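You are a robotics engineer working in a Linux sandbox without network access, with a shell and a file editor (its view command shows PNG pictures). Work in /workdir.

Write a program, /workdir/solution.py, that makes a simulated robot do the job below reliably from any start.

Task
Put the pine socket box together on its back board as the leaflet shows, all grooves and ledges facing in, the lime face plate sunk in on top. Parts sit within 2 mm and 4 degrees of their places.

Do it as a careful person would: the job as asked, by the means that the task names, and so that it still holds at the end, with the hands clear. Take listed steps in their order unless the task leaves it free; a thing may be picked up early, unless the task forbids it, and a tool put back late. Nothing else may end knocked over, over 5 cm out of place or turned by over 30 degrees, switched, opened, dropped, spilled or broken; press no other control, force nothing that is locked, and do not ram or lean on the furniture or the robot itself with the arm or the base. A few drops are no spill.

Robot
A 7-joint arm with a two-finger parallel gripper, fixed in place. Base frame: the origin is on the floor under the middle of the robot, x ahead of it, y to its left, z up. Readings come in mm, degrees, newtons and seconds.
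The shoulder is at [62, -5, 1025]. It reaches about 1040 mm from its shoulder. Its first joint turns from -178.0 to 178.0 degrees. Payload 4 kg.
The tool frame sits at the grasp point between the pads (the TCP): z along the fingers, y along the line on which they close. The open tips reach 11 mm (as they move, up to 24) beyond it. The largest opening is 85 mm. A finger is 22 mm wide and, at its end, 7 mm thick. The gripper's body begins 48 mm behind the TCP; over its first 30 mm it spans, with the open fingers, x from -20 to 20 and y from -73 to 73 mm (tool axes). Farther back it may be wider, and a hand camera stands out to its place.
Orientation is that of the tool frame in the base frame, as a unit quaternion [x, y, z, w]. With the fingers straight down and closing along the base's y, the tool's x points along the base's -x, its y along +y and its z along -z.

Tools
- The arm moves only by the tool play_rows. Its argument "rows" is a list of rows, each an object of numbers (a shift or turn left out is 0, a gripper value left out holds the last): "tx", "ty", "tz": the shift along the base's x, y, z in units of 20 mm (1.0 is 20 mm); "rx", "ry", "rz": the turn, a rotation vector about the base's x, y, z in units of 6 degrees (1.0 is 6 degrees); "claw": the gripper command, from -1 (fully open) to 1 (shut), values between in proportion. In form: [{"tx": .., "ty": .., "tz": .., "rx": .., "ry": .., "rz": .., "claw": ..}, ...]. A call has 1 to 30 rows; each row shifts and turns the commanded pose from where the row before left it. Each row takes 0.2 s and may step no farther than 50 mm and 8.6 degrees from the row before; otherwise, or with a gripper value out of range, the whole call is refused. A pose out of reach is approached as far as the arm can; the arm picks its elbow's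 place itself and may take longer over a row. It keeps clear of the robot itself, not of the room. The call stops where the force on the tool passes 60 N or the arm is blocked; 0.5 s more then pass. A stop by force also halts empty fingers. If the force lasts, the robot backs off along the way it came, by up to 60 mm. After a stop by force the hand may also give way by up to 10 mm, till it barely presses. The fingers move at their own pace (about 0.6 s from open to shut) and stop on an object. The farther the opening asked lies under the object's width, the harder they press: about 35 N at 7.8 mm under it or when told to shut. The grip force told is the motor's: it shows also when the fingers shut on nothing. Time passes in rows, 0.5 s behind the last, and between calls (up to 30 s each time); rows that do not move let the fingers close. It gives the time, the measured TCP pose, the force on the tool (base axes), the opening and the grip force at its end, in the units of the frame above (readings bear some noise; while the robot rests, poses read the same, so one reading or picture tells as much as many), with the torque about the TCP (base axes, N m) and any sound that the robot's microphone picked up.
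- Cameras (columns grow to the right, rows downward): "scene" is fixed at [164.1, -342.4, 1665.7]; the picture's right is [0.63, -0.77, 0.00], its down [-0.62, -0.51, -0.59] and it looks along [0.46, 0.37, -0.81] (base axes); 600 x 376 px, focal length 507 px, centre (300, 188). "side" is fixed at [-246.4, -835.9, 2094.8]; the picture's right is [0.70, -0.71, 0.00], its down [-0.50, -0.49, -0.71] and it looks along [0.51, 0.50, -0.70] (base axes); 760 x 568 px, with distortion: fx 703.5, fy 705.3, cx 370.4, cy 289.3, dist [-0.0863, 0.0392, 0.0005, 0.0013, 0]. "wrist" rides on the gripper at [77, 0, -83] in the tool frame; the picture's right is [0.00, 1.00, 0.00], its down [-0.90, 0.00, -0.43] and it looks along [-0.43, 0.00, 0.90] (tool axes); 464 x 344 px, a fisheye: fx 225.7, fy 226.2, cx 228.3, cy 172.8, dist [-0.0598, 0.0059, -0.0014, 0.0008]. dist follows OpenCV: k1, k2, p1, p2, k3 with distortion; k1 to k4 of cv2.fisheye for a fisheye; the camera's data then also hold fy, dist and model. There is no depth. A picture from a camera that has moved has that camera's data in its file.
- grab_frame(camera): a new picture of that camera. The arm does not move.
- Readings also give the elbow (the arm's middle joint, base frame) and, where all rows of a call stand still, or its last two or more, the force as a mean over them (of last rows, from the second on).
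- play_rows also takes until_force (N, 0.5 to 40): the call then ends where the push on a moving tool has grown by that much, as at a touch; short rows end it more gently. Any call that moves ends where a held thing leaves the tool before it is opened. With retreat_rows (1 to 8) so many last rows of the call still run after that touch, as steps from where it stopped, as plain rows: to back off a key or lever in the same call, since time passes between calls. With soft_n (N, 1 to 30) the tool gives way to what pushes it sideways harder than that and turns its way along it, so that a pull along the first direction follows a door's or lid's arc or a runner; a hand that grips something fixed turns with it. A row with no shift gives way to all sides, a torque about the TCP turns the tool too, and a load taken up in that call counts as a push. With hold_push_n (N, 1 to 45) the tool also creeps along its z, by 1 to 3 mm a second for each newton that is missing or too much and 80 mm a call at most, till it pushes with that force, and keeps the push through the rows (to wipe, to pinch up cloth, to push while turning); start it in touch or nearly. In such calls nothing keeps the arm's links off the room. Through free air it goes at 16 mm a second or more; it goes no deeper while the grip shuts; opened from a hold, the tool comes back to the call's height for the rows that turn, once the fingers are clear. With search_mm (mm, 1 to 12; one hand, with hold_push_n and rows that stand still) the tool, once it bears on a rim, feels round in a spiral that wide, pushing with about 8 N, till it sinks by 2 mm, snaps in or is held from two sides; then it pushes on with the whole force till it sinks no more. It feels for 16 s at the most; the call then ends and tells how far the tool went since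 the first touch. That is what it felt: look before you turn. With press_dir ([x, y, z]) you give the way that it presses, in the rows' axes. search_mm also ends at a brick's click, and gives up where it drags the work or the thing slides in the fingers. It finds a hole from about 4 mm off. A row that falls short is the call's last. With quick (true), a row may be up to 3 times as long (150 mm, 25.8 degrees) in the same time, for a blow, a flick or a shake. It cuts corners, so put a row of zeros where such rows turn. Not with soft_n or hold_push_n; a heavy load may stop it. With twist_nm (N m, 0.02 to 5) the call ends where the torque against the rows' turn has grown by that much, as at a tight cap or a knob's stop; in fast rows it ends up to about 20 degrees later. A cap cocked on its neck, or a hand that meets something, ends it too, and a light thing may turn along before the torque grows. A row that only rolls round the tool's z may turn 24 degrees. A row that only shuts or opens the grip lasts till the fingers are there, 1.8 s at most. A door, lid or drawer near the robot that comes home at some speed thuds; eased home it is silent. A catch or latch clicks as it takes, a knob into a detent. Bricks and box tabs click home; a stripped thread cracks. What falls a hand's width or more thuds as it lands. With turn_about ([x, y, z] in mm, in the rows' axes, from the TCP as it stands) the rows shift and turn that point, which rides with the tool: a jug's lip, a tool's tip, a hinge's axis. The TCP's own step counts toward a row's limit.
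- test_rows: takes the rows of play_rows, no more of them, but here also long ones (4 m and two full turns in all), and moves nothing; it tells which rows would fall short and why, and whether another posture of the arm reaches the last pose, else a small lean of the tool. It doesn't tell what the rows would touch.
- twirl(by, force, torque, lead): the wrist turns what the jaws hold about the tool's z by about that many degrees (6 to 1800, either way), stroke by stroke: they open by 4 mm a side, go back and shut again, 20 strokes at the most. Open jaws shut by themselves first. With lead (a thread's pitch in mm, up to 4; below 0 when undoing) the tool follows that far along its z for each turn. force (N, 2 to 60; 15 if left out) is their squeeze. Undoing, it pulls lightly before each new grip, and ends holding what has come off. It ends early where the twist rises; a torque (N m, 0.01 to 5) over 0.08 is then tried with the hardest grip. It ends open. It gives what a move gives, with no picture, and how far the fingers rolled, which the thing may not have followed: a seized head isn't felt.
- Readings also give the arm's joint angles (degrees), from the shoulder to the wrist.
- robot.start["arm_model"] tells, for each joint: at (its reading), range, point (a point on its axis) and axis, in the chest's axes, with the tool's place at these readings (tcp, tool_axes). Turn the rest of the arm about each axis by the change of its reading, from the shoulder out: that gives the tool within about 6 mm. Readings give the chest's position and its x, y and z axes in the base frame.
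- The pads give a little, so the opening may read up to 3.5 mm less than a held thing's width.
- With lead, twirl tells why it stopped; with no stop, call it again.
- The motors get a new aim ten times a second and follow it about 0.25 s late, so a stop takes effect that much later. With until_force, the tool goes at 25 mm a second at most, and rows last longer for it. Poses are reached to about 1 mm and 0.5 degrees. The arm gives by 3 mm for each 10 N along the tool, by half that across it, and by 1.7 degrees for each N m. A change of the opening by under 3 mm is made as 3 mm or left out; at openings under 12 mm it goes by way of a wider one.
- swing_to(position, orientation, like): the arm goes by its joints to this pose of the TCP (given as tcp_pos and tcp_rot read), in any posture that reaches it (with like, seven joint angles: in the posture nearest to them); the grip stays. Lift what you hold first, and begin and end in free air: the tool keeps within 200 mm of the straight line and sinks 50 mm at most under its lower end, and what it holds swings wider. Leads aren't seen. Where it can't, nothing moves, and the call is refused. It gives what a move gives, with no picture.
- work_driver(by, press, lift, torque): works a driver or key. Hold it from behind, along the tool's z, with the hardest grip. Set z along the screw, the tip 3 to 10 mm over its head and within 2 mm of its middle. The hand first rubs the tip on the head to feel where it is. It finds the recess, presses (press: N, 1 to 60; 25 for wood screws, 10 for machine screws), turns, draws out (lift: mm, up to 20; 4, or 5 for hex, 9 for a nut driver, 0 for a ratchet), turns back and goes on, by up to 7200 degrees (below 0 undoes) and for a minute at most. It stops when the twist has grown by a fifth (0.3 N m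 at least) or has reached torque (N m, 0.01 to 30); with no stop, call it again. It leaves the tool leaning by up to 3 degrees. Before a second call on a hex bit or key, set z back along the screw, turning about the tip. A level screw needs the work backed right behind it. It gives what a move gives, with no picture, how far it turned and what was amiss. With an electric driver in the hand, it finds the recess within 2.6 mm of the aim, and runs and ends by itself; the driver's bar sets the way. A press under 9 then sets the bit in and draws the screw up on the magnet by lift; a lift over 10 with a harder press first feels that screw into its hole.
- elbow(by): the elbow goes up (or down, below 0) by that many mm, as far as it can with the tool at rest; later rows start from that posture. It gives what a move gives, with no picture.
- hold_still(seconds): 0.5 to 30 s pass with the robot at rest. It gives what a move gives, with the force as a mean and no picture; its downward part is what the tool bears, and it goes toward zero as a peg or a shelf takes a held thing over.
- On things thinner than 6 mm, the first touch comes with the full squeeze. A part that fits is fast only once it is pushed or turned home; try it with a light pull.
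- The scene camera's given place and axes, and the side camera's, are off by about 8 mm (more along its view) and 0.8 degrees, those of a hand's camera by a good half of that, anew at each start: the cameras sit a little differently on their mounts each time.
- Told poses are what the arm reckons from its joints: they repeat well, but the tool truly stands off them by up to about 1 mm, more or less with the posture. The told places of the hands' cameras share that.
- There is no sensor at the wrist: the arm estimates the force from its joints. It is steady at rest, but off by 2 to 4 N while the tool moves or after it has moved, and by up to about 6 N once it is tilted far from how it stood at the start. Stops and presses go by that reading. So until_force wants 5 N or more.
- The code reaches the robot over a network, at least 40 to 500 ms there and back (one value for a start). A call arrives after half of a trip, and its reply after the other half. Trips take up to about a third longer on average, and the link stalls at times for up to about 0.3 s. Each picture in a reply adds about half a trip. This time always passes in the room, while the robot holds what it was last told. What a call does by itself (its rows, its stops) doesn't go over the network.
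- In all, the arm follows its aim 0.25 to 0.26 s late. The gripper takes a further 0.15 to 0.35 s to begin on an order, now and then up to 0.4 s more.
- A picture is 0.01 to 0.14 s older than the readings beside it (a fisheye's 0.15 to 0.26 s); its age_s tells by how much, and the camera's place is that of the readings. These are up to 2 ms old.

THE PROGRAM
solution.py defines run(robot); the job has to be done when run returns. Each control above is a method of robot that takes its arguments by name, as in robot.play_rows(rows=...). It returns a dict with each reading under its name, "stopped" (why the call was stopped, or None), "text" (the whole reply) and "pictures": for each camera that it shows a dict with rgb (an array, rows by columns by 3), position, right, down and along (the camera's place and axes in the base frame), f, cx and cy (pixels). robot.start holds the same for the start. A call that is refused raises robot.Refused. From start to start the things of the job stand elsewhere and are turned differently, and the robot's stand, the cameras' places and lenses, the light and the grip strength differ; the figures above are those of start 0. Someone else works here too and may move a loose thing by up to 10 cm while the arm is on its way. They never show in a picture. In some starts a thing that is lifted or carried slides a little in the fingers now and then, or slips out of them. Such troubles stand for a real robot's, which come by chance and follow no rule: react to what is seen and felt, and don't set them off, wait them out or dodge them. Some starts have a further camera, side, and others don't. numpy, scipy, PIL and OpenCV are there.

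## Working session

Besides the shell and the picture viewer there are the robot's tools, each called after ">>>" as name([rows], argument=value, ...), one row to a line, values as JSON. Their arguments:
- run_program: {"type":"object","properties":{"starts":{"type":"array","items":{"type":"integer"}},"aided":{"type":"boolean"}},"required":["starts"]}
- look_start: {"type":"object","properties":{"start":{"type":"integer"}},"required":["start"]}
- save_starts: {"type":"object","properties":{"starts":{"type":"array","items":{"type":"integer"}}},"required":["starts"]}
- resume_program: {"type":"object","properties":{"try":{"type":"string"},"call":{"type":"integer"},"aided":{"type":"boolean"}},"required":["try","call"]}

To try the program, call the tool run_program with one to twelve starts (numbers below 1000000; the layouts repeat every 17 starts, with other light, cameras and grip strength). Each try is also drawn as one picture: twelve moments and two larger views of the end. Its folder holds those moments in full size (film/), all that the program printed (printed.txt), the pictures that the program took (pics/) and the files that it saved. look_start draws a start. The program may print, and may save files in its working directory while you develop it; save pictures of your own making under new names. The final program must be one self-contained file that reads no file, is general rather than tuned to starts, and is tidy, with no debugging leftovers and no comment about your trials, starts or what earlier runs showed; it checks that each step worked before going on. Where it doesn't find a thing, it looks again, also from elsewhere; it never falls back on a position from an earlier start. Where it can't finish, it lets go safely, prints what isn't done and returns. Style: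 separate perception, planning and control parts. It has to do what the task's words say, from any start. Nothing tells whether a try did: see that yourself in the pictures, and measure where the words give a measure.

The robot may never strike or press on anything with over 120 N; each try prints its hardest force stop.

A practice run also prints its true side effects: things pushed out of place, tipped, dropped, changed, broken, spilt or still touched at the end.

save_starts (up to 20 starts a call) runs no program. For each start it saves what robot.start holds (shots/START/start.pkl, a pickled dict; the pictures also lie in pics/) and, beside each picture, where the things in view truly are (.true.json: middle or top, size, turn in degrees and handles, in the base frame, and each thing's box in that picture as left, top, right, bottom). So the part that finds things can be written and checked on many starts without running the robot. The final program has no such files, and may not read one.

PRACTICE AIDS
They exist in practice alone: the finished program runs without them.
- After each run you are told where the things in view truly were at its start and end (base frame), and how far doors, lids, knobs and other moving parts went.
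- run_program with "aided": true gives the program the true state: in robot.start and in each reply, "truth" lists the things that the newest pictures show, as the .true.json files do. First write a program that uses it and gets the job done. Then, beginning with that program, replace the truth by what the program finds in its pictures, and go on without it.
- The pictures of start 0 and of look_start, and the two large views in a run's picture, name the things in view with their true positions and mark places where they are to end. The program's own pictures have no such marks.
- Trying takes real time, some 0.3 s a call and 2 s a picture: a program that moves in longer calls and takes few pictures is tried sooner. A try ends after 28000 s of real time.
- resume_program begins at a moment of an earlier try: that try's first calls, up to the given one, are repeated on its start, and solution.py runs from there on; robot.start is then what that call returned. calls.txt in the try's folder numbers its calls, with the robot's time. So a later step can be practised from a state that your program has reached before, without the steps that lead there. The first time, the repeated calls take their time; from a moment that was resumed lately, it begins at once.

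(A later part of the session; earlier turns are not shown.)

>>> run_program(starts=[139,140,141,142,143,144,145,146,147,148,149,150])

```text
start 139: the program ran to its end; ended at 864 s after 497 calls; force stops 0; side effects: none; picture: runs/040_start139/film.png
truly, at the start (base frame, mm): long side middle [618.0, -107.0, 760.0], turned -3.0 degrees; end piece middle [448.0, 215.0, 760.0], turned 170.0 degrees; long side middle [706.0, -168.0, 760.0], turned 177.0 degrees; end piece middle [460.0, -30.0, 760.0], turned 118.0 degrees; lime face plate middle [515.0, 503.0, 754.0], turned -62.0 degrees; dowel block middle [508.0, 134.0, 746.0], turned -100.0 degrees; plate rest middle [515.0, 503.0, 746.0], turned -62.0 degrees; back board middle [620.0, 125.0, 749.0], turned -90.0 degrees; socket box leaflet middle [710.0, 487.0, 873.0], turned -94.0 degrees
truly, at the end (base frame, mm): long side middle [655.0, 125.0, 775.0], turned -90.0 degrees; end piece middle [622.0, 33.0, 775.0], turned -90.0 degrees; long side middle [588.0, 125.0, 775.0], turned 90.0 degrees; end piece middle [622.0, 217.0, 775.0], turned 90.0 degrees; lime face plate middle [622.0, 126.0, 794.0], turned -90.0 degrees; back board middle [621.0, 126.0, 749.0], turned -90.0 degrees; dowel block middle [507.0, 134.0, 746.0], turned -100.0 degrees; socket box leaflet middle [710.0, 487.0, 873.0], turned -94.0 degrees; plate rest middle [515.0, 503.0, 746.0], turned -62.0 degrees

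start 140: the program ran to its end; ended at 768 s after 461 calls; force stops 0; side effects: none; picture: runs/040_start140/film.png
truly, at the start (base frame, mm): dowel middle [564.0, 114.0, 759.0], turned -90.0 degrees; dowel middle [564.0, 74.0, 759.0], turned -90.0 degrees; dowel middle [565.0, 34.0, 759.0], turned -90.0 degrees; dowel middle [565.0, -6.0, 759.0], turned -90.0 degrees; long side middle [654.0, -169.0, 760.0], turned -15.0 degrees; end piece middle [494.0, -58.0, 760.0], turned -7.0 degrees; long side middle [719.0, -242.0, 760.0], turned 2.0 degrees; end piece middle [489.0, 304.0, 760.0], turned -1.0 degrees; lime face plate middle [579.0, 376.0, 754.0], turned -84.0 degrees; clip-in switch middle [410.0, -402.0, 750.0], turned -85.0 degrees; clip-in switch middle [505.0, -402.0, 750.0], turned -93.0 degrees; dowel block middle [564.0, 54.0, 746.0], turned -90.0 degrees; clip-in blank middle [600.0, -402.0, 748.0], turned -86.0 degrees; clip-in switch middle [410.0, -467.0, 750.0], turned -87.0 degrees; clip-in switch middle [505.0, -467.0, 750.0], turned -96.0 degrees
truly, at the end (base frame, mm): dowel middle [704.0, -36.0, 761.0], turned 14.0 degrees; dowel middle [703.0, 85.0, 761.0], turned 136.0 degrees; dowel middle [638.0, -35.0, 761.0], turned -45.0 degrees; dowel middle [637.0, 85.0, 761.0], turned -151.0 degrees; long side middle [704.0, 24.0, 775.0], turned -90.0 degrees; end piece middle [670.0, 116.0, 775.0], turned 91.0 degrees; long side middle [637.0, 24.0, 775.0], turned 91.0 degrees; end piece middle [672.0, -68.0, 775.0], turned -90.0 degrees; lime face plate middle [671.0, 25.0, 794.0], turned -89.0 degrees; back board middle [670.0, 25.0, 749.0], turned -90.0 degrees; dowel block middle [564.0, 54.0, 746.0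], turned -90.0 degrees; socket box leaflet middle [780.0, 374.0, 873.0], turned -93.0 degrees; plate rest middle [579.0, 376.0, 746.0], turned -84.0 degrees
truly, parts that move: brown carton right top flap turns from 90 (shut) to 0 (open) degrees: -0 at the start, -0 to -0 on the way, -0 at the end

start 141: the program ran to its end; ended at 949 s after 461 calls; force stops 0; side effects: none; picture: runs/040_start141/film.png
truly, at the start (base frame, mm): long side middle [726.0, -209.0, 760.0], turned -153.0 degrees; end piece middle [528.0, 347.0, 760.0], turned 174.0 degrees; long side middle [652.0, -333.0, 760.0], turned -170.0 degrees; end piece middle [606.0, 87.0, 760.0], turned 85.0 degrees; lime face plate middle [616.0, 267.0, 754.0], turned -100.0 degrees; dowel block middle [593.0, -36.0, 746.0], turned -112.0 degrees; back board middle [720.0, -25.0, 749.0], turned -90.0 degrees; plate rest middle [616.0, 267.0, 746.0], turned -100.0 degrees
truly, at the end (base frame, mm): long side middle [688.0, -25.0, 775.0], turned 90.0 degrees; end piece middle [723.0, -117.0, 775.0], turned -90.0 degrees; long side middle [754.0, -24.0, 775.0], turned -89.0 degrees; end piece middle [721.0, 68.0, 775.0], turned 91.0 degrees; lime face plate middle [722.0, -24.0, 794.0], turned -89.0 degrees; back board middle [721.0, -24.0, 749.0], turned -90.0 degrees; dowel block middle [594.0, -35.0, 746.0], turned -112.0 degrees; plate rest middle [616.0, 267.0, 746.0], turned -100.0 degrees; socket box leaflet middle [826.0, 340.0, 873.0], turned -90.0 degrees
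truly, parts that move: brown carton right top flap turns from 90 (shut) to 0 (open) degrees: -0 at the start, -0 to -0 on the way, -0 at the end

start 142: the program ran to its end; ended at 1255 s after 673 calls; force stops 0; side effects: none; picture: runs/040_start142/film.png
truly, at the start (base frame, mm): dowel middle [553.0, -46.0, 759.0], turned -71.0 degrees; dowel middle [566.0, -84.0, 759.0], turned -71.0 degrees; dowel middle [580.0, -122.0, 759.0], turned -71.0 degrees; dowel middle [593.0, -160.0, 759.0], turned -71.0 degrees; long side middle [681.0, -303.0, 760.0], turned -11.0 degrees; end piece middle [620.0, 38.0, 760.0], turned 140.0 degrees; long side middle [626.0, -383.0, 760.0], turned -165.0 degrees; end piece middle [568.0, 284.0, 760.0], turned -8.0 degrees; lime face plate middle [672.0, 232.0, 754.0], turned -82.0 degrees; plate rest middle [672.0, 232.0, 746.0], turned -82.0 degrees; socket box leaflet middle [830.0, 228.0, 873.0], turned -89.0 degrees; dowel block middle [573.0, -103.0, 746.0], turned -71.0 degrees; red tape gun middle [558.0, 552.0, 769.0], turned 5.0 degrees
truly, at the end (base frame, mm): long side middle [752.0, -124.0, 775.0], turned -90.0 degrees; end piece middle [719.0, -216.0, 775.0], turned -90.0 degrees; long side middle [685.0, -124.0, 775.0], turned 90.0 degrees; end piece middle [720.0, -32.0, 775.0], turned 90.0 degrees; lime face plate middle [718.0, -125.0, 794.0], turned -90.0 degrees; back board middle [719.0, -124.0, 749.0], turned -90.0 degrees; dowel block middle [573.0, -103.0, 746.0], turned -71.0 degrees; socket box leaflet middle [830.0, 228.0, 873.0], turned -89.0 degrees; plate rest middle [672.0, 232.0, 746.0], turned -82.0 degrees
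truly, parts that move: brown carton right top flap turns from 90 (shut) to 0 (open) degrees: -0 at the start, -0 to -0 on the way, -0 at the end; brown carton right wall turns from 90 (shut) to 0 (open) degrees: 2 at the start, 2 to 2 on the way, 2 at the end; brown carton back top flap turns from 90 (shut) to 0 (open) degrees: 0 at the start, 0 to 0 on the way, 0 at the end; brown carton back wall turns from 90 (shut) to 0 (open) degrees: 178 at the start, 178 to 178 on the way, 178 at the end
Trying again: the dowel has left the fingers.
Trying again: the long side has left the fingers.

start 143: the program ran to its end; ended at 818 s after 460 calls; force stops 0; side effects: none; picture: runs/040_start143/film.png
truly, at the start (base frame, mm): dowel middle [501.0, -25.0, 759.0], turned -60.0 degrees; dowel middle [521.0, -60.0, 759.0], turned -60.0 degrees; dowel middle [541.0, -94.0, 759.0], turned -60.0 degrees; dowel middle [561.0, -129.0, 759.0], turned -60.0 degrees; long side middle [679.0, -279.0, 760.0], turned -14.0 degrees; end piece middle [617.0, 192.0, 760.0], turned -171.0 degrees; long side middle [580.0, -377.0, 760.0], turned -3.0 degrees; end piece middle [587.0, 64.0, 760.0], turned 147.0 degrees; lime face plate middle [523.0, 260.0, 754.0], turned -78.0 degrees; dowel block middle [531.0, -77.0, 746.0], turned -60.0 degrees; back board middle [670.0, -75.0, 749.0], turned -90.0 degrees; plate rest middle [523.0, 260.0, 746.0], turned -78.0 degrees; socket box leaflet middle [769.0, 275.0, 873.0], turned -92.0 degrees
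truly, at the end (base frame, mm): dowel middle [705.0, -134.0, 761.0], turned 75.0 degrees; dowel middle [704.0, -14.0, 761.0], turned -135.0 degrees; dowel middle [638.0, -135.0, 761.0], turned -45.0 degrees; dowel middle [637.0, -15.0, 761.0], turned -104.0 degrees; long side middle [638.0, -75.0, 775.0], turned 90.0 degrees; end piece middle [671.0, 17.0, 775.0], turned 90.0 degrees; long side middle [704.0, -75.0, 775.0], turned -90.0 degrees; end piece middle [672.0, -167.0, 775.0], turned -90.0 degrees; lime face plate middle [671.0, -74.0, 794.0], turned -90.0 degrees; back board middle [671.0, -74.0, 749.0], turned -90.0 degrees; dowel block middle [531.0, -77.0, 746.0], turned -60.0 degrees; socket box leaflet middle [769.0, 275.0, 873.0], turned -92.0 degrees; plate rest middle [523.0, 260.0, 746.0], turned -78.0 degrees
truly, parts that move: brown carton right top flap turns from 90 (shut) to 0 (open) degrees: -0 at the start, -0 to -0 on the way, -0 at the end

start 144: the program ran to its end; ended at 963 s after 465 calls; force stops 0; side effects: none; picture: runs/040_start144/film.png
truly, at the start (base frame, mm): dowel middle [498.0, -33.0, 759.0], turned -86.0 degrees; dowel middle [501.0, -73.0, 759.0], turned -86.0 degrees; dowel middle [503.0, -113.0, 759.0], turned -86.0 degrees; dowel middle [506.0, -153.0, 759.0], turned -86.0 degrees; long side middle [623.0, -395.0, 760.0], turned -13.0 degrees; end piece middle [424.0, 16.0, 760.0], turned 29.0 degrees; long side middle [646.0, -298.0, 760.0], turned 6.0 degrees; end piece middle [539.0, 64.0, 760.0], turned -75.0 degrees; lime face plate middle [521.0, 288.0, 754.0], turned -97.0 degrees; dowel block middle [502.0, -93.0, 746.0], turned -86.0 degrees; back board middle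 [620.0, -125.0, 749.0], turned -90.0 degrees
truly, at the end (base frame, mm): dowel middle [653.0, -186.0, 761.0], turned 44.0 degrees; dowel middle [653.0, -66.0, 761.0], turned 135.0 degrees; dowel middle [587.0, -186.0, 761.0], turned -15.0 degrees; dowel middle [587.0, -66.0, 761.0], turned -135.0 degrees; long side middle [654.0, -126.0, 775.0], turned -90.0 degrees; end piece middle [620.0, -34.0, 775.0], turned 90.0 degrees; long side middle [586.0, -126.0, 775.0], turned 90.0 degrees; end piece middle [620.0, -218.0, 775.0], turned -90.0 degrees; lime face plate middle [621.0, -125.0, 794.0], turned -90.0 degrees; back board middle [620.0, -126.0, 749.0], turned -90.0 degrees; dowel block middle [501.0, -93.0, 746.0], turned -86.0 degrees; socket box leaflet middle [707.0, 233.0, 873.0], turned -90.0 degrees
truly, parts that move: brown carton right top flap turns from 90 (shut) to 0 (open) degrees: -0 at the start, -0 to -0 on the way, -0 at the end

start 145: the program ran to its end; ended at 856 s after 496 calls; force stops 0; side effects: none; picture: runs/040_start145/film.png
truly, at the start (base frame, mm): dowel middle [580.0, 83.0, 759.0], turned -76.0 degrees; dowel middle [590.0, 45.0, 759.0], turned -76.0 degrees; dowel middle [600.0, 6.0, 759.0], turned -76.0 degrees; dowel middle [610.0, -33.0, 759.0], turned -76.0 degrees; long side middle [703.0, -258.0, 760.0], turned 177.0 degrees; end piece middle [670.0, 95.0, 760.0], turned 32.0 degrees; long side middle [683.0, -352.0, 760.0], turned -26.0 degrees; end piece middle [598.0, 155.0, 760.0], turned 86.0 degrees; lime face plate middle [620.0, 301.0, 754.0], turned -111.0 degrees; clip-in switch middle [460.0, -502.0, 750.0], turned -85.0 degrees
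truly, at the end (base frame, mm): dowel middle [755.0, -134.0, 761.0], turned 15.0 degrees; dowel middle [754.0, -14.0, 761.0], turned 165.0 degrees; dowel middle [688.0, -134.0, 761.0], turned -15.0 degrees; dowel middle [688.0, -15.0, 761.0], turned -165.0 degrees; long side middle [688.0, -75.0, 775.0], turned 90.0 degrees; end piece middle [722.0, -167.0, 775.0], turned -90.0 degrees; long side middle [755.0, -75.0, 775.0], turned -90.0 degrees; end piece middle [722.0, 17.0, 775.0], turned 90.0 degrees; lime face plate middle [721.0, -75.0, 794.0], turned -90.0 degrees; back board middle [721.0, -74.0, 749.0], turned -90.0 degrees; dowel block middle [595.0, 26.0, 746.0], turned -76.0 degrees; socket box leaflet middle [823.0, 284.0, 873.0], turned -86.0 degrees; plate rest middle [620.0, 301.0, 746.0], turned -111.0 degrees
truly, parts that move: brown carton right top flap turns from 90 (shut) to 0 (open) degrees: -0 at the start, -0 to -0 on the way, -0 at the end
Trying again: the face plate has left the fingers.

start 146: the program ran to its end; ended at 2307 s after 1211 calls; force stops 0; side effects: none; picture: runs/040_start146/film.png
truly, at the start (base frame, mm): dowel middle [608.0, 118.0, 759.0], turned -114.0 degrees; dowel middle [592.0, 81.0, 759.0], turned -114.0 degrees; dowel middle [575.0, 45.0, 759.0], turned -114.0 degrees; dowel middle [559.0, 8.0, 759.0], turned -114.0 degrees; long side middle [868.0, 56.0, 760.0], turned -87.0 degrees; end piece middle [584.0, 257.0, 760.0], turned -109.0 degrees; long side middle [634.0, -153.0, 760.0], turned -50.0 degrees; end piece middle [668.0, 268.0, 760.0], turned -106.0 degrees; lime face plate middle [595.0, 393.0, 754.0], turned -93.0 degrees; clip-in switch middle [460.0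, -352.0, 750.0], turned -85.0 degrees; clip-in switch middle [555.0, -352.0, 750.0], turned -93.0 degrees; clip-in switch middle [460.0, -417.0, 750.0], turned -87.0 degrees; clip-in blank middle [650.0, -352.0, 748.0], turned -86.0 degrees; clip-in switch middle [555.0, -417.0, 750.0], turned -96.0 degrees; dowel block middle [584.0, 63.0, 746.0], turned -114.0 degrees; clip-in switch middle [650.0, -417.0, 750.0], turned -90.0 degrees
truly, at the end (base frame, mm): dowel middle [754.0, 16.0, 761.0], turned -15.0 degrees; dowel middle [754.0, 135.0, 761.0], turned 166.0 degrees; dowel middle [688.0, 15.0, 761.0], turned -45.0 degrees; dowel middle [688.0, 135.0, 761.0], turned 135.0 degrees; long side middle [688.0, 76.0, 775.0], turned 90.0 degrees; end piece middle [721.0, -17.0, 775.0], turned -90.0 degrees; long side middle [754.0, 76.0, 775.0], turned -90.0 degrees; end piece middle [721.0, 168.0, 775.0], turned 90.0 degrees; lime face plate middle [721.0, 76.0, 794.0], turned -90.0 degrees; back board middle [721.0, 75.0, 749.0], turned -90.0 degrees; dowel block middle [583.0, 63.0, 746.0], turned -114.0 degrees; plate rest middle [595.0, 393.0, 746.0], turned -93.0 degrees; socket box leaflet middle [830.0, 428.0, 873.0], turned -89.0 degrees
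Trying again: the long side has left the fingers.
Trying again: the dowel has left the fingers.
Trying again: the dowel has left the fingers.
Trying again: the face plate has left the fingers.

start 147: the program ran to its end; ended at 818 s after 465 calls; force stops 0; side effects: none; picture: runs/040_start147/film.png
truly, at the start (base frame, mm): dowel middle [431.0, 13.0, 759.0], turned -76.0 degrees; dowel middle [440.0, -26.0, 759.0], turned -76.0 degrees; dowel middle [450.0, -64.0, 759.0], turned -76.0 degrees; dowel middle [459.0, -103.0, 759.0], turned -76.0 degrees; long side middle [482.0, -357.0, 760.0], turned 168.0 degrees; end piece middle [422.0, 155.0, 760.0], turned 15.0 degrees; long side middle [534.0, -261.0, 760.0], turned 156.0 degrees; end piece middle [380.0, 67.0, 760.0], turned -169.0 degrees; lime face plate middle [421.0, 328.0, 754.0], turned -102.0 degrees; dowel block middle [445.0, -45.0, 746.0], turned -76.0 degrees; back board middle [570.0, -75.0, 749.0], turned -90.0 degrees
truly, at the end (base frame, mm): dowel middle [603.0, -135.0, 761.0], turned 33.0 degrees; dowel middle [604.0, -15.0, 761.0], turned 164.0 degrees; dowel middle [537.0, -135.0, 761.0], turned -44.0 degrees; dowel middle [537.0, -15.0, 761.0], turned -152.0 degrees; long side middle [604.0, -75.0, 775.0], turned -90.0 degrees; end piece middle [571.0, 17.0, 775.0], turned 89.0 degrees; long side middle [537.0, -75.0, 775.0], turned 90.0 degrees; end piece middle [571.0, -168.0, 775.0], turned -90.0 degrees; lime face plate middle [571.0, -76.0, 794.0], turned -90.0 degrees; back board middle [570.0, -75.0, 749.0], turned -90.0 degrees; dowel block middle [445.0, -45.0, 746.0], turned -76.0 degrees; socket box leaflet middle [656.0, 288.0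, 873.0], turned -92.0 degrees
truly, parts that move: brown carton right top flap turns from 90 (shut) to 0 (open) degrees: -0 at the start, -0 to -0 on the way, -0 at the end

start 148: the program ran to its end; ended at 1038 s after 537 calls; force stops 0; side effects: none; picture: runs/040_start148/film.png
truly, at the start (base frame, mm): dowel middle [492.0, -9.0, 759.0], turned -73.0 degrees; dowel middle [504.0, -47.0, 759.0], turned -73.0 degrees; dowel middle [516.0, -85.0, 759.0], turned -73.0 degrees; dowel middle [528.0, -123.0, 759.0], turned -73.0 degrees; long side middle [620.0, -290.0, 760.0], turned -176.0 degrees; end piece middle [552.0, -199.0, 760.0], turned 172.0 degrees; long side middle [641.0, -386.0, 760.0], turned -32.0 degrees; end piece middle [566.0, 98.0, 760.0], turned 130.0 degrees; lime face plate middle [564.0, 277.0, 754.0], turned -86.0 degrees; dowel block middle [510.0, -66.0, 746.0], turned -73.0 degrees; back board middle [670.0, -125.0, 749.0], turned -90.0 degrees
truly, at the end (base frame, mm): dowel middle [704.0, -186.0, 761.0], turned 45.0 degrees; dowel middle [704.0, -67.0, 761.0], turned 165.0 degrees; dowel middle [638.0, -187.0, 761.0], turned -45.0 degrees; dowel middle [638.0, -67.0, 761.0], turned -165.0 degrees; long side middle [638.0, -127.0, 775.0], turned 90.0 degrees; end piece middle [672.0, -35.0, 775.0], turned 90.0 degrees; long side middle [705.0, -127.0, 775.0], turned -90.0 degrees; end piece middle [672.0, -219.0, 775.0], turned -90.0 degrees; lime face plate middle [672.0, -127.0, 794.0], turned -90.0 degrees; back board middle [671.0, -126.0, 749.0], turned -90.0 degrees; dowel block middle [510.0, -66.0, 746.0], turned -73.0 degrees; socket box leaflet middle [753.0, 229.0, 873.0],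 turned -98.0 degrees
truly, parts that move: brown carton right top flap turns from 90 (shut) to 0 (open) degrees: -0 at the start, -0 to -0 on the way, -0 at the end
Trying again: the dowel has left the fingers.
Trying again: the dowel has left the fingers.

start 149: the program ran to its end; ended at 925 s after 529 calls; force stops 0; side effects: none; picture: runs/040_start149/film.png
truly, at the start (base frame, mm): dowel middle [583.0, -28.0, 759.0], turned -107.0 degrees; dowel middle [571.0, -66.0, 759.0], turned -107.0 degrees; dowel middle [560.0, -104.0, 759.0], turned -107.0 degrees; dowel middle [548.0, -143.0, 759.0], turned -107.0 degrees; long side middle [774.0, -290.0, 760.0], turned 174.0 degrees; end piece middle [630.0, 44.0, 760.0], turned 176.0 degrees; long side middle [629.0, -392.0, 760.0], turned -28.0 degrees; end piece middle [556.0, 80.0, 760.0], turned -85.0 degrees; lime face plate middle [602.0, 262.0, 754.0], turned -70.0 degrees; plate rest middle [602.0, 262.0, 746.0], turned -70.0 degrees; dowel block middle [566.0, -85.0, 746.0], turned -107.0 degrees
truly, at the end (base frame, mm): dowel middle [754.0, -134.0, 761.0], turned -15.0 degrees; dowel middle [753.0, -14.0, 761.0], turned 134.0 degrees; dowel middle [687.0, -134.0, 761.0], turned -134.0 degrees; dowel middle [686.0, -14.0, 761.0], turned -158.0 degrees; long side middle [687.0, -75.0, 775.0], turned 90.0 degrees; end piece middle [719.0, 18.0, 775.0], turned 90.0 degrees; long side middle [754.0, -74.0, 775.0], turned -90.0 degrees; end piece middle [721.0, -167.0, 775.0], turned -90.0 degrees; lime face plate middle [721.0, -74.0, 794.0], turned -90.0 degrees; back board middle [720.0, -74.0, 749.0], turned -90.0 degrees; dowel block middle [563.0, -88.0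, 746.0], turned -108.0 degrees; socket box leaflet middle [818.0, 285.0, 873.0], turned -95.0 degrees; plate rest middle [602.0, 262.0, 746.0], turned -70.0 degrees
truly, parts that move: brown carton right top flap turns from 90 (shut) to 0 (open) degrees: -0 at the start, -0 to -0 on the way, -0 at the end
Trying again: the dowel has left the fingers.
Trying again: the dowel has left the fingers.

start 150: the program ran to its end; ended at 893 s after 481 calls; force stops 0; side effects: none; picture: runs/040_start150/film.png
truly, at the start (base frame, mm): dowel middle [497.0, 50.0, 759.0], turned -100.0 degrees; dowel middle [490.0, 10.0, 759.0], turned -100.0 degrees; dowel middle [483.0, -29.0, 759.0], turned -100.0 degrees; dowel middle [476.0, -69.0, 759.0], turned -100.0 degrees; long side middle [532.0, -187.0, 760.0], turned -18.0 degrees; end piece middle [445.0, 351.0, 760.0], turned -139.0 degrees; long side middle [574.0, -298.0, 760.0], turned -27.0 degrees; end piece middle [450.0, 130.0, 760.0], turned -24.0 degrees; lime face plate middle [547.0, 332.0, 754.0], turned -73.0 degrees; dowel block middle [486.0, -10.0, 746.0], turned -100.0 degrees; back board middle [620.0, 25.0, 749.0], turned -90.0 degrees; plate rest middle [547.0, 332.0, 746.0], turned -73.0 degrees
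truly, at the end (base frame, mm): dowel middle [654.0, -34.0, 761.0], turned 45.0 degrees; dowel middle [654.0, 86.0, 761.0], turned 164.0 degrees; dowel middle [588.0, -34.0, 761.0], turned -15.0 degrees; dowel middle [588.0, 86.0, 761.0], turned -136.0 degrees; long side middle [588.0, 26.0, 775.0], turned 90.0 degrees; end piece middle [622.0, -66.0, 775.0], turned -90.0 degrees; long side middle [655.0, 26.0, 775.0], turned -90.0 degrees; end piece middle [621.0, 118.0, 775.0], turned 90.0 degrees; lime face plate middle [622.0, 26.0, 794.0], turned -90.0 degrees; back board middle [621.0, 25.0, 749.0], turned -90.0 degrees; dowel block middle [486.0, -10.0, 746.0], turned -100.0 degrees; plate rest middle [547.0, 332.0, 746.0], turned -73.0 degrees; socket box leaflet middle [731.0, 385.0, 873.0], turned -90.0 degrees
truly, parts that move: brown carton right top flap turns from 90 (shut) to 0 (open) degrees: -0 at the start, -0 to -0 on the way, -0 at the end
```

View /workdir/runs/040_start146/film.png

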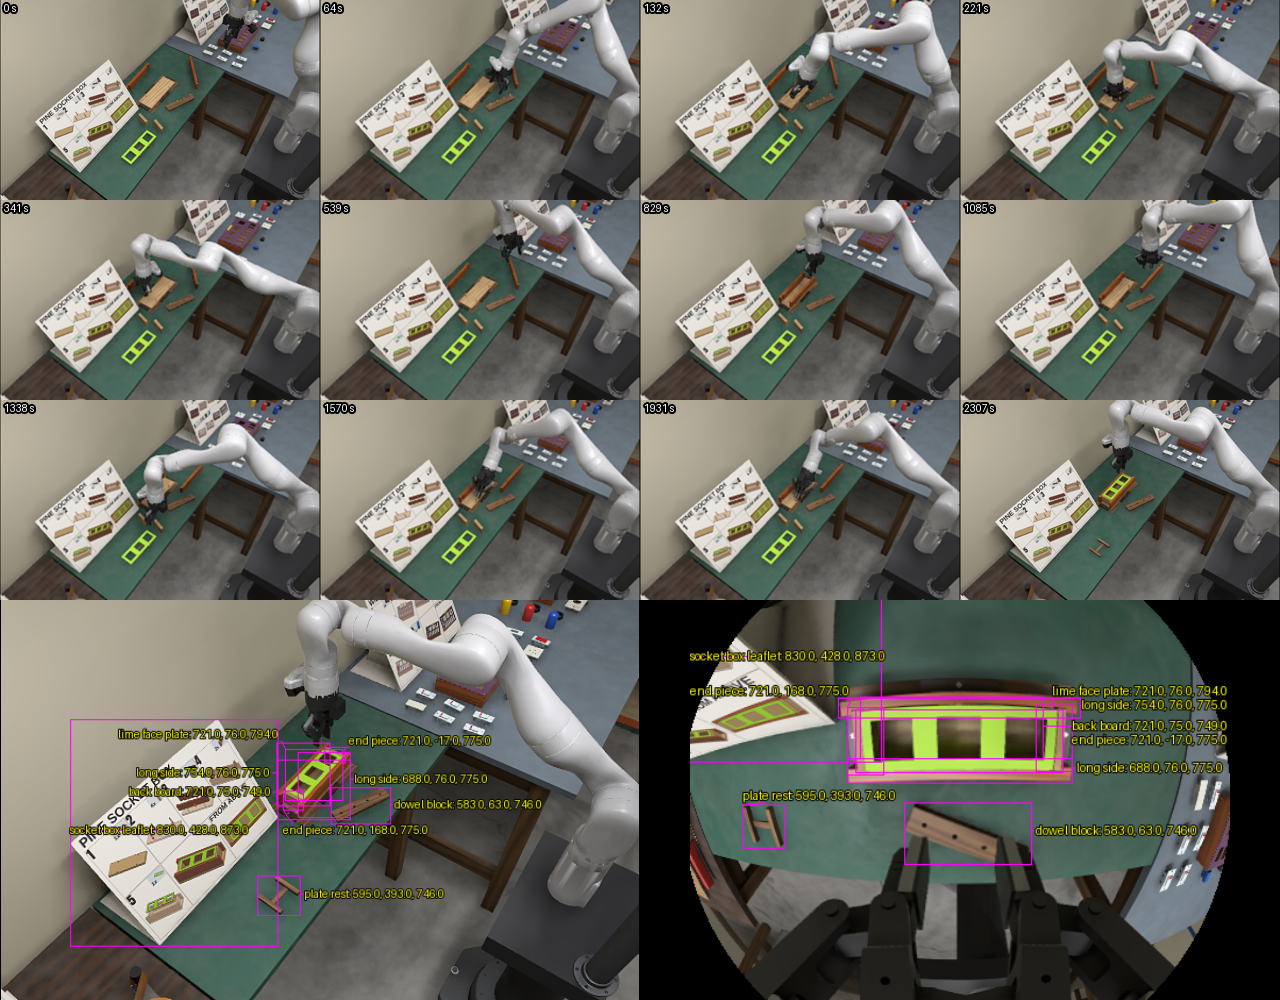

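```bash
cd /workdir && cp solution.py tmp/clean_040.py && ls runs/040_start146 runs/040_start146/film && for s in 139 140 141 142 143 144 145 146 147 148 149 150; do echo "== $s"; cat runs/040_start$s/printed.txt; done; sed -n 1,420p solution.py
```

```text
runs/040_start146:
calls.txt
film
film.png
pics
printed.txt
solution.py

runs/040_start146/film:
00_0s.png
01_64s.png
02_132s.png
03_221s.png
04_341s.png
05_539s.png
06_829s.png
07_1085s.png
08_1338s.png
09_1570s.png
10_1931s.png
11_2307s.png
== 139
== 140
== 141
== 142
Trying again: the dowel has left the fingers.
Trying again: the long side has left the fingers.
== 143
== 144
== 145
Trying again: the face plate has left the fingers.
== 146
Trying again: the long side has left the fingers.
Trying again: the dowel has left the fingers.
Trying again: the dowel has left the fingers.
Trying again: the face plate has left the fingers.
== 147
== 148
Trying again: the dowel has left the fingers.
Trying again: the dowel has left the fingers.
== 149
Trying again: the dowel has left the fingers.
Trying again: the dowel has left the fingers.
== 150
"""Put the pine socket box together: dowels, long sides, end pieces, face plate.

Lengths are in mm, angles in degrees, forces in N. Poses are 4 x 4 matrices.
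The file has four parts: geometry, perception, planning and control.
"""
import itertools
from contextlib import suppress
from dataclasses import dataclass, field
from functools import cached_property

import cv2
import numpy as np
from numpy.linalg import inv, norm
from scipy import ndimage
from scipy.optimize import linear_sum_assignment
from scipy.spatial.transform import Rotation

# ======================================================================
# Geometry: poses, and the shapes of the kit and of the hand
# ======================================================================

UP = np.array([0.0, 0.0, 1.0])


def pose(x=0.0, y=0.0, z=0.0, yaw=0.0, pitch=0.0, roll=0.0):
    T = np.eye(4)
    T[:3, :3] = Rotation.from_euler("ZYX", [yaw, pitch, roll], degrees=True).as_matrix()
    T[:3, 3] = x, y, z
    return T


def twist(v):
    """The pose of a shift v[:3] and a rotation vector v[3:]."""
    T = np.eye(4)
    T[:3, :3] = cv2.Rodrigues(np.radians(np.array(v[3:6], float)))[0]
    T[:3, 3] = v[:3]
    return T


def untwist(T):
    return np.r_[T[:3, 3], Rotation.from_matrix(T[:3, :3]).as_rotvec(degrees=True)]


def between(a, b, share):
    """The pose that share of the way from a to b."""
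    return a @ twist(share * untwist(inv(a) @ b))


def apply(T, points):
    return np.asarray(points, float) @ T[:3, :3].T + T[:3, 3]


def shifted(T, x=0.0, y=0.0, z=0.0):
    """T moved along the base axes."""
    return pose(x, y, z) @ T


def at_height(T, z):
    return shifted(T, z=z - T[2, 3])


def yaw_of(T):
    return np.degrees(np.arctan2(-T[0, 1], T[1, 1]))


def tilt_of(T):
    return np.degrees(np.arccos(np.clip(abs(T[2, 2]), 0, 1)))


def wrap(angle):
    return (angle + 180) % 360 - 180


def unit(v):
    return v / np.maximum(norm(v, axis=-1, keepdims=True), 1e-9)


def tool_down(x, y, z, yaw):
    """Fingers straight down; at yaw 0 the hand camera is on the -x side."""
    return pose(x, y, z, yaw) @ pose(pitch=180)


# The six ways up of a box, and the half turns that leave a box where it is.
FACES = [pose(), pose(roll=90), pose(pitch=90), pose(roll=-90), pose(pitch=-90), pose(roll=180)]
HALF_TURNS = [pose(), pose(yaw=180), pose(pitch=180), pose(roll=180)]


def face_of(T, tolerance=0.5):
    """Which way up a thing lies, or None if it leans."""
    face = max(FACES, key=lambda option: option[2, :3] @ T[2, :3])
    return face if face[2, :3] @ T[2, :3] > np.cos(np.radians(tolerance)) else None


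def levelled(T):
    """The pose turned, about its origin, by the least that makes it lie on one of its faces."""
    up = T[:3, :3] @ face_of(T, 90)[2, :3]
    return T @ twist(np.r_[0, 0, 0, unit(np.cross(up, UP)) @ T[:3, :3] * np.degrees(np.arccos(min(up[2], 1)))])


def righted(shape, T):
    """The pose of a leaning shape once it is stood upright on its foot, with no corner lower than before."""
    foot = pose(z=-np.sign(T[2, 2]) * shape.high[2])
    upright = levelled(T @ foot) @ inv(foot)
    return shifted(upright, z=apply(T - upright, shape.corners)[:, 2].max())


def nearest_alike(T, other):
    """Of the half turns of a box at T, the one that is turned least from the other pose."""
    return min((T @ turn for turn in HALF_TURNS), key=lambda option: norm(untwist(inv(other) @ option)[3:]))


def turned(boxes, T):
    """Boxes (x0, x1, y0, y1, z0, z1) moved by a pose that turns by right angles only."""
    ends = np.stack([apply(T, boxes[:, 0::2]), apply(T, boxes[:, 1::2])], -1)
    return np.sort(ends, -1).reshape(-1, 6)


def grown(boxes, margin):
    return np.asarray(boxes, float) + np.tile([-margin, margin], 3)


class Solids:
    """Oriented boxes, made from pairs of (boxes, pose)."""

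    def __init__(self, pairs):
        self.centres = np.vstack([apply(T, (b[:, 0::2] + b[:, 1::2]) / 2) for b, T in pairs])
        self.halves = np.vstack([(b[:, 1::2] - b[:, 0::2]) / 2 for b, _ in pairs])
        self.axes = np.vstack([np.tile(T[:3, :3].T, (len(b), 1, 1)) for b, T in pairs])

    @property
    def tops(self):
        return self.centres[:, 2] + (abs(self.axes[:, :, 2]) * self.halves).sum(1)

    def gaps_to(self, other):
        """The gap to each box of the other set, by separating axes; it is negative where they overlap."""
        i, j = np.indices((len(self.centres), len(other.centres))).reshape(2, -1)
        mine, theirs = self.axes[i], other.axes[j]
        crossed = np.cross(mine[:, :, None], theirs[:, None]).reshape(-1, 9, 3)
        crossed = np.where(norm(crossed, axis=2, keepdims=True) > 1e-3, unit(crossed), mine[:, :1])
        axes = np.concatenate([mine, theirs, crossed], 1)
        apart = abs(axes @ (other.centres[j] - self.centres[i])[..., None])
        for frame, half in ((mine, self.halves[i]), (theirs, other.halves[j])):
            apart = apart - abs(axes @ frame.transpose(0, 2, 1)) @ half[..., None]
        return apart.max(1).reshape(len(self.centres), -1).min(0)

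    def gap_to(self, other):
        return float(self.gaps_to(other).min())


def crossings(boxes, origins, rays):
    """How far along each ray it enters and leaves each of some boxes (x0, x1, y0, y1, z0, z1)."""
    rays = np.where(np.abs(rays) < 1e-8, 1e-8, rays)[:, None]
    low, high = ((boxes[:, side::2] - origins[:, None]) / rays for side in (0, 1))
    return np.minimum(low, high).max(2), np.maximum(low, high).min(2)


def hidden_by(boxes, eye, points):
    """Which points a set of boxes hides from the eye."""
    enter, leave = crossings(boxes, points, unit(eye - points))
    return (np.minimum(leave, norm(eye - points, axis=1)[:, None]) > np.maximum(enter, 0.3) + 1e-6).any(1)


def along_segments(segments, step):
    """Evenly spread points on segments, with their directions."""
    points, directions = [], []
    for a, b in segments:
        a, b = np.array(a, float), np.array(b, float)
        length = norm(b - a)
        count = max(1, int((length - 2) / step))
        for t in (np.arange(count) + 0.5) / count:
            points.append(a + unit(b - a) * (1 + t * (length - 2)))
            directions.append(unit(b - a))
    return np.array(points), np.array(directions)


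def circle(x, y, z, radius, count):
    angle = np.arange(count) * 2 * np.pi / count
    spokes = np.c_[np.cos(angle), np.sin(angle), np.zeros(count)]
    return np.array([x, y, z]) + radius * spokes, np.cross(UP, spokes)


class Shape:
    """A rigid thing: boxes that fill it, and points along its visible edges."""

    def __init__(self, name, boxes, points=np.zeros((0, 3)), directions=np.zeros((0, 3))):
        self.name = name
        self.boxes = np.array(boxes, float)
        self.points, self.directions = points, directions
        self.low, self.high = self.boxes[:, 0::2].min(0), self.boxes[:, 1::2].max(0)
        self.size = self.high - self.low
        self.middle = (self.low + self.high) / 2
        self.corners = np.array(list(itertools.product(*zip(self.low, self.high))))
        self.hull = np.column_stack([self.low, self.high]).reshape(1, 6)

    @cached_property
    def filling(self):
        """Points spread through the inside."""
        counts = np.clip(self.size // 5, 2, 24).astype(int)
        ticks = [low + (np.arange(n) + 0.5) / n * size for low, size, n in zip(self.low, self.size, counts)]
        points = np.array(list(itertools.product(*ticks)))[:, None]
        return points[np.all((points >= self.boxes[:, 0::2]) & (points <= self.boxes[:, 1::2]), 2).any(1), 0]

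    @cached_property
    def ribs(self):
        """The twelve edges of the hull: points along each, and the numbers of the two faces that meet in it."""
        points, faces = [], []
        for a, b in itertools.combinations(self.corners, 2):
            if np.count_nonzero(a != b) == 1:
                points.append(np.linspace(0.88 * a + 0.12 * b, 0.12 * a + 0.88 * b, 4))
                faces.append([axis + 3 * (a[axis] == self.high[axis]) for axis in np.flatnonzero(a == b)])
        return np.array(points), np.array(faces)

    def resting(self, face, z):
        """The pose face, raised or lowered till the shape touches a top at height z."""
        return shifted(face, z=z - apply(face, self.corners)[:, 2].min())

    def outline(self, eye):
        seen = ~hidden_by(self.boxes, eye, self.points)
        return self.points[seen], self.directions[seen]


class Peg(Shape):
    """A round pin with chamfered ends; its outline depends on the viewpoint."""

    def __init__(self, name, radius, length, chamfer):
        super().__init__(name, [[-radius, radius, -radius, radius, -length / 2, length / 2]])
        self.boxes = self.boxes * [0.68, 0.68, 0.68, 0.68, 1, 1]
        self.radius, self.half, self.chamfer = radius, length / 2, chamfer

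    def outline(self, eye):
        toward = unit(eye * [1, 1, 0])
        flank = np.cross(UP, toward) * self.radius
        reach = UP * (self.half - self.chamfer)
        pieces = [along_segments([(s * flank - reach, s * flank + reach) for s in (1, -1)], 1.5)]
        for end in (1, -1):
            points, directions = circle(0, 0, end * (self.half - self.chamfer / 2),
                                        self.radius - self.chamfer / 2, 20)
            keep = (points @ toward > 0) | (end * eye[2] > self.half)
            pieces.append((points[keep], directions[keep]))
        return tuple(np.concatenate(p) for p in zip(*pieces))


class Group(Shape):
    """Several shapes, as (shape, pose) at right angles to each other, taken as one rigid thing."""

    def __init__(self, name, members):
        super().__init__(name, np.vstack([turned(shape.boxes, T) for shape, T in members]))
        self.members = members

    def outline(self, eye):
        pieces = [(shape.outline(apply(inv(T), eye)), T) for shape, T in self.members]
        points = np.vstack([apply(T, p) for (p, _), T in pieces])
        directions = np.vstack([d @ T[:3, :3].T for (_, d), T in pieces])
        seen = ~hidden_by(self.boxes, eye, points)
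        return points[seen], directions[seen]


def carved(name, size, cuts=(), step=3.0, marks=()):
    """A block about its middle, less some box-shaped cuts; marks are further edges on it."""
    whole = np.outer(size, [-0.5, 0.5]).ravel()
    limits = np.array([whole, *cuts], float)
    grid = [np.unique(limits[:, 2 * a:2 * a + 2]) for a in range(3)]
    centres = np.stack(np.meshgrid(*[(g[1:] + g[:-1]) / 2 for g in grid], indexing="ij"), -1)
    solid = np.ones(centres.shape[:3], bool)
    for cut in limits[1:]:
        solid &= ~np.all((centres > cut[0::2]) & (centres < cut[1::2]), -1)
    boxes = [np.concatenate([grid[a][cell[a]:cell[a] + 2] for a in range(3)]) for cell in np.argwhere(solid)]
    segments = []
    for a, b, c in ((0, 1, 2), (1, 0, 2), (2, 0, 1)):
        cells = np.pad(solid, 1).astype(int).transpose(a, b, c)[1:-1]
        around = cells[:, 1:, 1:] + cells[:, :-1, 1:] + cells[:, 1:, :-1] + cells[:, :-1, :-1]
        for i, j, k in np.argwhere(around % 2 == 1):
            segment = np.zeros((2, 3))
            segment[:, a], segment[:, b], segment[:, c] = grid[a][i:i + 2], grid[b][j], grid[c][k]
            segments.append(segment)
    return Shape(name, boxes, *(np.concatenate(p) for p in zip(along_segments(segments, step), *marks)))


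HOLES = [(x, y) for y in (33.0, -33.0) for x in (60.0, -60.0)]


def back_board():
    """The board's top face with its four holes; the origin lies in that face."""
    rim = [(110, 40, 0), (-110, 40, 0), (-110, -40, 0), (110, -40, 0)]
    pieces = [along_segments(zip(rim, rim[1:] + rim[:1]), 3.0)]
    pieces += [circle(x, y, 0, 2.9, 10) for x, y in HOLES]
    return Shape("back board", [[-110, 110, -40, 40, -12, 0]], *(np.concatenate(p) for p in zip(*pieces)))


# Each part is long along its x; grooves and ledges face its -y.
BOARD = back_board()
DOWEL = Peg("dowel", 3.0, 30.0, 0.8)
SIDE = carved("long side", (220, 14, 40), [[85.5, 98.5, -7, -2, -20, 20], [-98.5, -85.5, -7, -2, -20, 20],
                                            [-85.5, 85.5, -7, -3, 17, 20]],
              marks=[circle(x, 0, -20, 3.2, 10) for x in (60, -60)])
END = carved("end piece", (61, 12, 40), [[-30.5, 30.5, -6, -2, 17, 20]], step=2.0)
PLATE = carved("face plate", (179, 59, 4), [[x - 19, x + 19, -19, 19, -2, 2] for x in (-60, 0, 60)])
BLOCK = carved("dowel block", (160, 36, 12), marks=[circle(x, 0, 6, 3.3, 10) for x in (-60, -20, 20, 60)])
JIG = Group("jig", [(carved("base", (252, 112, 3)), pose(z=-13.5))]
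            + [(carved("stop", size, marks=[circle(0, 0, 4.75, 3, 10)]), pose(s * x, s * y, -7.25))
               for size, x, y in (((80, 14, 9.5), 0, 48), ((14, 60, 9.5), 118, 0)) for s in (1, -1)])
PLATE_REST = carved("plate rest", (70, 68, 12), [[-25, 25, -34, -5, -6, 6], [-25, 25, 5, 34, -6, 6],
                                                 [-25, 25, -5, 5, 0, 6]])
LEAFLET = carved("leaflet", (420, 2, 282), step=8.0)
BOARD_HEIGHT = 15.0
LEAFLET_LEAN = 20.0
HAND_CAMERA = np.array([77.0, 0.0, -83.0])


def tip_reach(gap):
    """How far the fingertips reach beyond the TCP at this opening."""
    return 24.3 - 13.0 * (gap / 85.0) ** 2.6


def hand_boxes(gap):
    """Boxes, in the tool frame, that hold the fingers, the gripper, its camera and the wrist."""
    half, tip, links = gap / 2, tip_reach(gap), 64 + 0.11 * gap
    boxes = [[-20, 20, -48, 48, -78, -48], [-14, 14, -links, links, -95, -48], [-48, 48, -48, 48, -360, -72],
             [20, 102, -25, 25, -125, -62]]
    for width, inner, outer, low in ((11, half, half + 7.5, tip), (14, half + 2, half + 17, tip - 15),
                                     (20, half, half + 17, tip - 37), (14, half, min(half + 34, links), tip - 42),
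                                     (14, half, min(half + 45, links), tip - 56)):
        boxes += [[-width, width, inner, outer, -48, low], [-width, width, -outer, -inner, -48, low]]
    return np.array(boxes, float)


def finger_shadow(gap):
    """Boxes, in the tool frame, that cover the hand in its camera's picture."""
    half, tip = gap / 2, tip_reach(gap)
    boxes = [[-45, 26, -90, 90, -150, -44]]
    for width, inner, outer, low in ((12, half - 0.5, half + 9, tip + 1), (16, half + 2, half + 24, tip - 14),
                                     (22, half + 1, half + 60, tip - 40)):
        boxes += [[-width, width, inner, outer, -60, low], [-width, width, -outer, -inner, -60, low]]
    return np.array(boxes, float)


# ======================================================================
# Perception: pictures, and fitting shapes to their edges
# ======================================================================

class HandEye:
    """Relates the hand camera's told pose to the tool.

    told pose = offset * tool * mount, and true pose = tool * mount * correction.
    """

    def __init__(self):
        self.pairs = []
        self.offset, self.mount, self.correction = np.eye(4), np.eye(4), np.eye(4)

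    def solve(self):
        """Offset and mount from the recorded pairs of tool pose and told camera pose."""
        tools, cameras = (np.array(side) for side in zip(*self.pairs))
        design = np.vstack([np.c_[np.eye(3)[:, :2], T[:3, :3]] for T in tools] + [0.05 * np.eye(5)[:2]])
        values = np.linalg.lstsq(design, np.r_[(cameras - tools)[:, :3, 3].ravel(), 0, 0], rcond=None)[0]
        self.offset, self.mount = pose(*values[:2]), pose(*values[2:])
        self.mount[:3, :3] = Rotation.from_matrix((inv(tools) @ cameras)[:, :3, :3]).mean().as_matrix()


class View:
    """A picture from the hand camera, with its fisheye lens and its told pose."""

    def __init__(self, data, hand_eye, gap):
        self.hand_eye, self.gap = hand_eye, gap
        self.image = np.asarray(data["rgb"], np.float32)
        self.told = pose(*data["position"])
        axes = np.column_stack([data["right"], data["down"], data["along"]])
        self.told[:3, :3] = Rotation.from_matrix(axes).as_matrix()
        self.focal = np.array([data["f"], data.get("fy", data["f"])])
        self.centre = np.array([data["cx"], data["cy"]])
        self.dist = np.r_[data.get("dist", ()), np.zeros(4)]

    @cached_property
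    def classes(self):
        return colour_classes(self.image)

    @property
    def uncorrected(self):
        return inv(self.hand_eye.offset) @ self.told

    @property
    def camera(self):
        return self.uncorrected @ self.hand_eye.correction

    @property
    def tool(self):
        return self.uncorrected @ inv(self.hand_eye.mount)

    def project(self, points):
        """Pixels of points given in the camera's frame."""
        k, radius = self.dist, np.hypot(points[..., 0], points[..., 1]) + 1e-9
        angle = np.arctan2(radius, points[..., 2])
        a2 = angle * angle
        scale = angle * (1 + a2 * (k[0] + a2 * (k[1] + a2 * (k[2] + a2 * k[3])))) / radius
        return points[..., :2] * scale[..., None] * self.focal + self.centre

    def pixels(self, points):
        return self.project(apply(inv(self.camera), points))

    def rays(self, pixels):
        """The directions, in the base frame, in which some pixels look."""
        xy, angles = (pixels - self.centre) / self.focal, np.linspace(0, 1.5, 300)
        radii = (self.project(np.c_[np.sin(angles), 0 * angles, np.cos(angles)]) - self.centre) / self.focal
        angle = np.interp(norm(xy, axis=1), radii[:, 0], angles)[:, None]
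        return np.hstack([unit(xy) * np.sin(angle), np.cos(angle)]) @ self.camera[:3, :3].T

    def inside(self, pixels, margin=3):
        height, width = self.image.shape[:2]
        return (np.all((pixels > margin) & (pixels < [width - 1 - margin, height - 1 - margin]), -1)
                & (norm(pixels - self.centre, axis=-1) < 0.49 * width - margin))

    def unblocked(self, points, others=()):
        """Which points neither the hand nor the other things (shape, pose) hide."""
        eye = self.camera[:3, 3]
        blockers = [(finger_shadow(self.gap), self.tool)]
        blockers += [(grown(shape.boxes, 0.2), T) for shape, T in others]
        free = np.ones(len(points), bool)
        for boxes, T in blockers:
            free &= ~hidden_by(boxes, apply(inv(T), eye), apply(inv(T), points))
        return free
```

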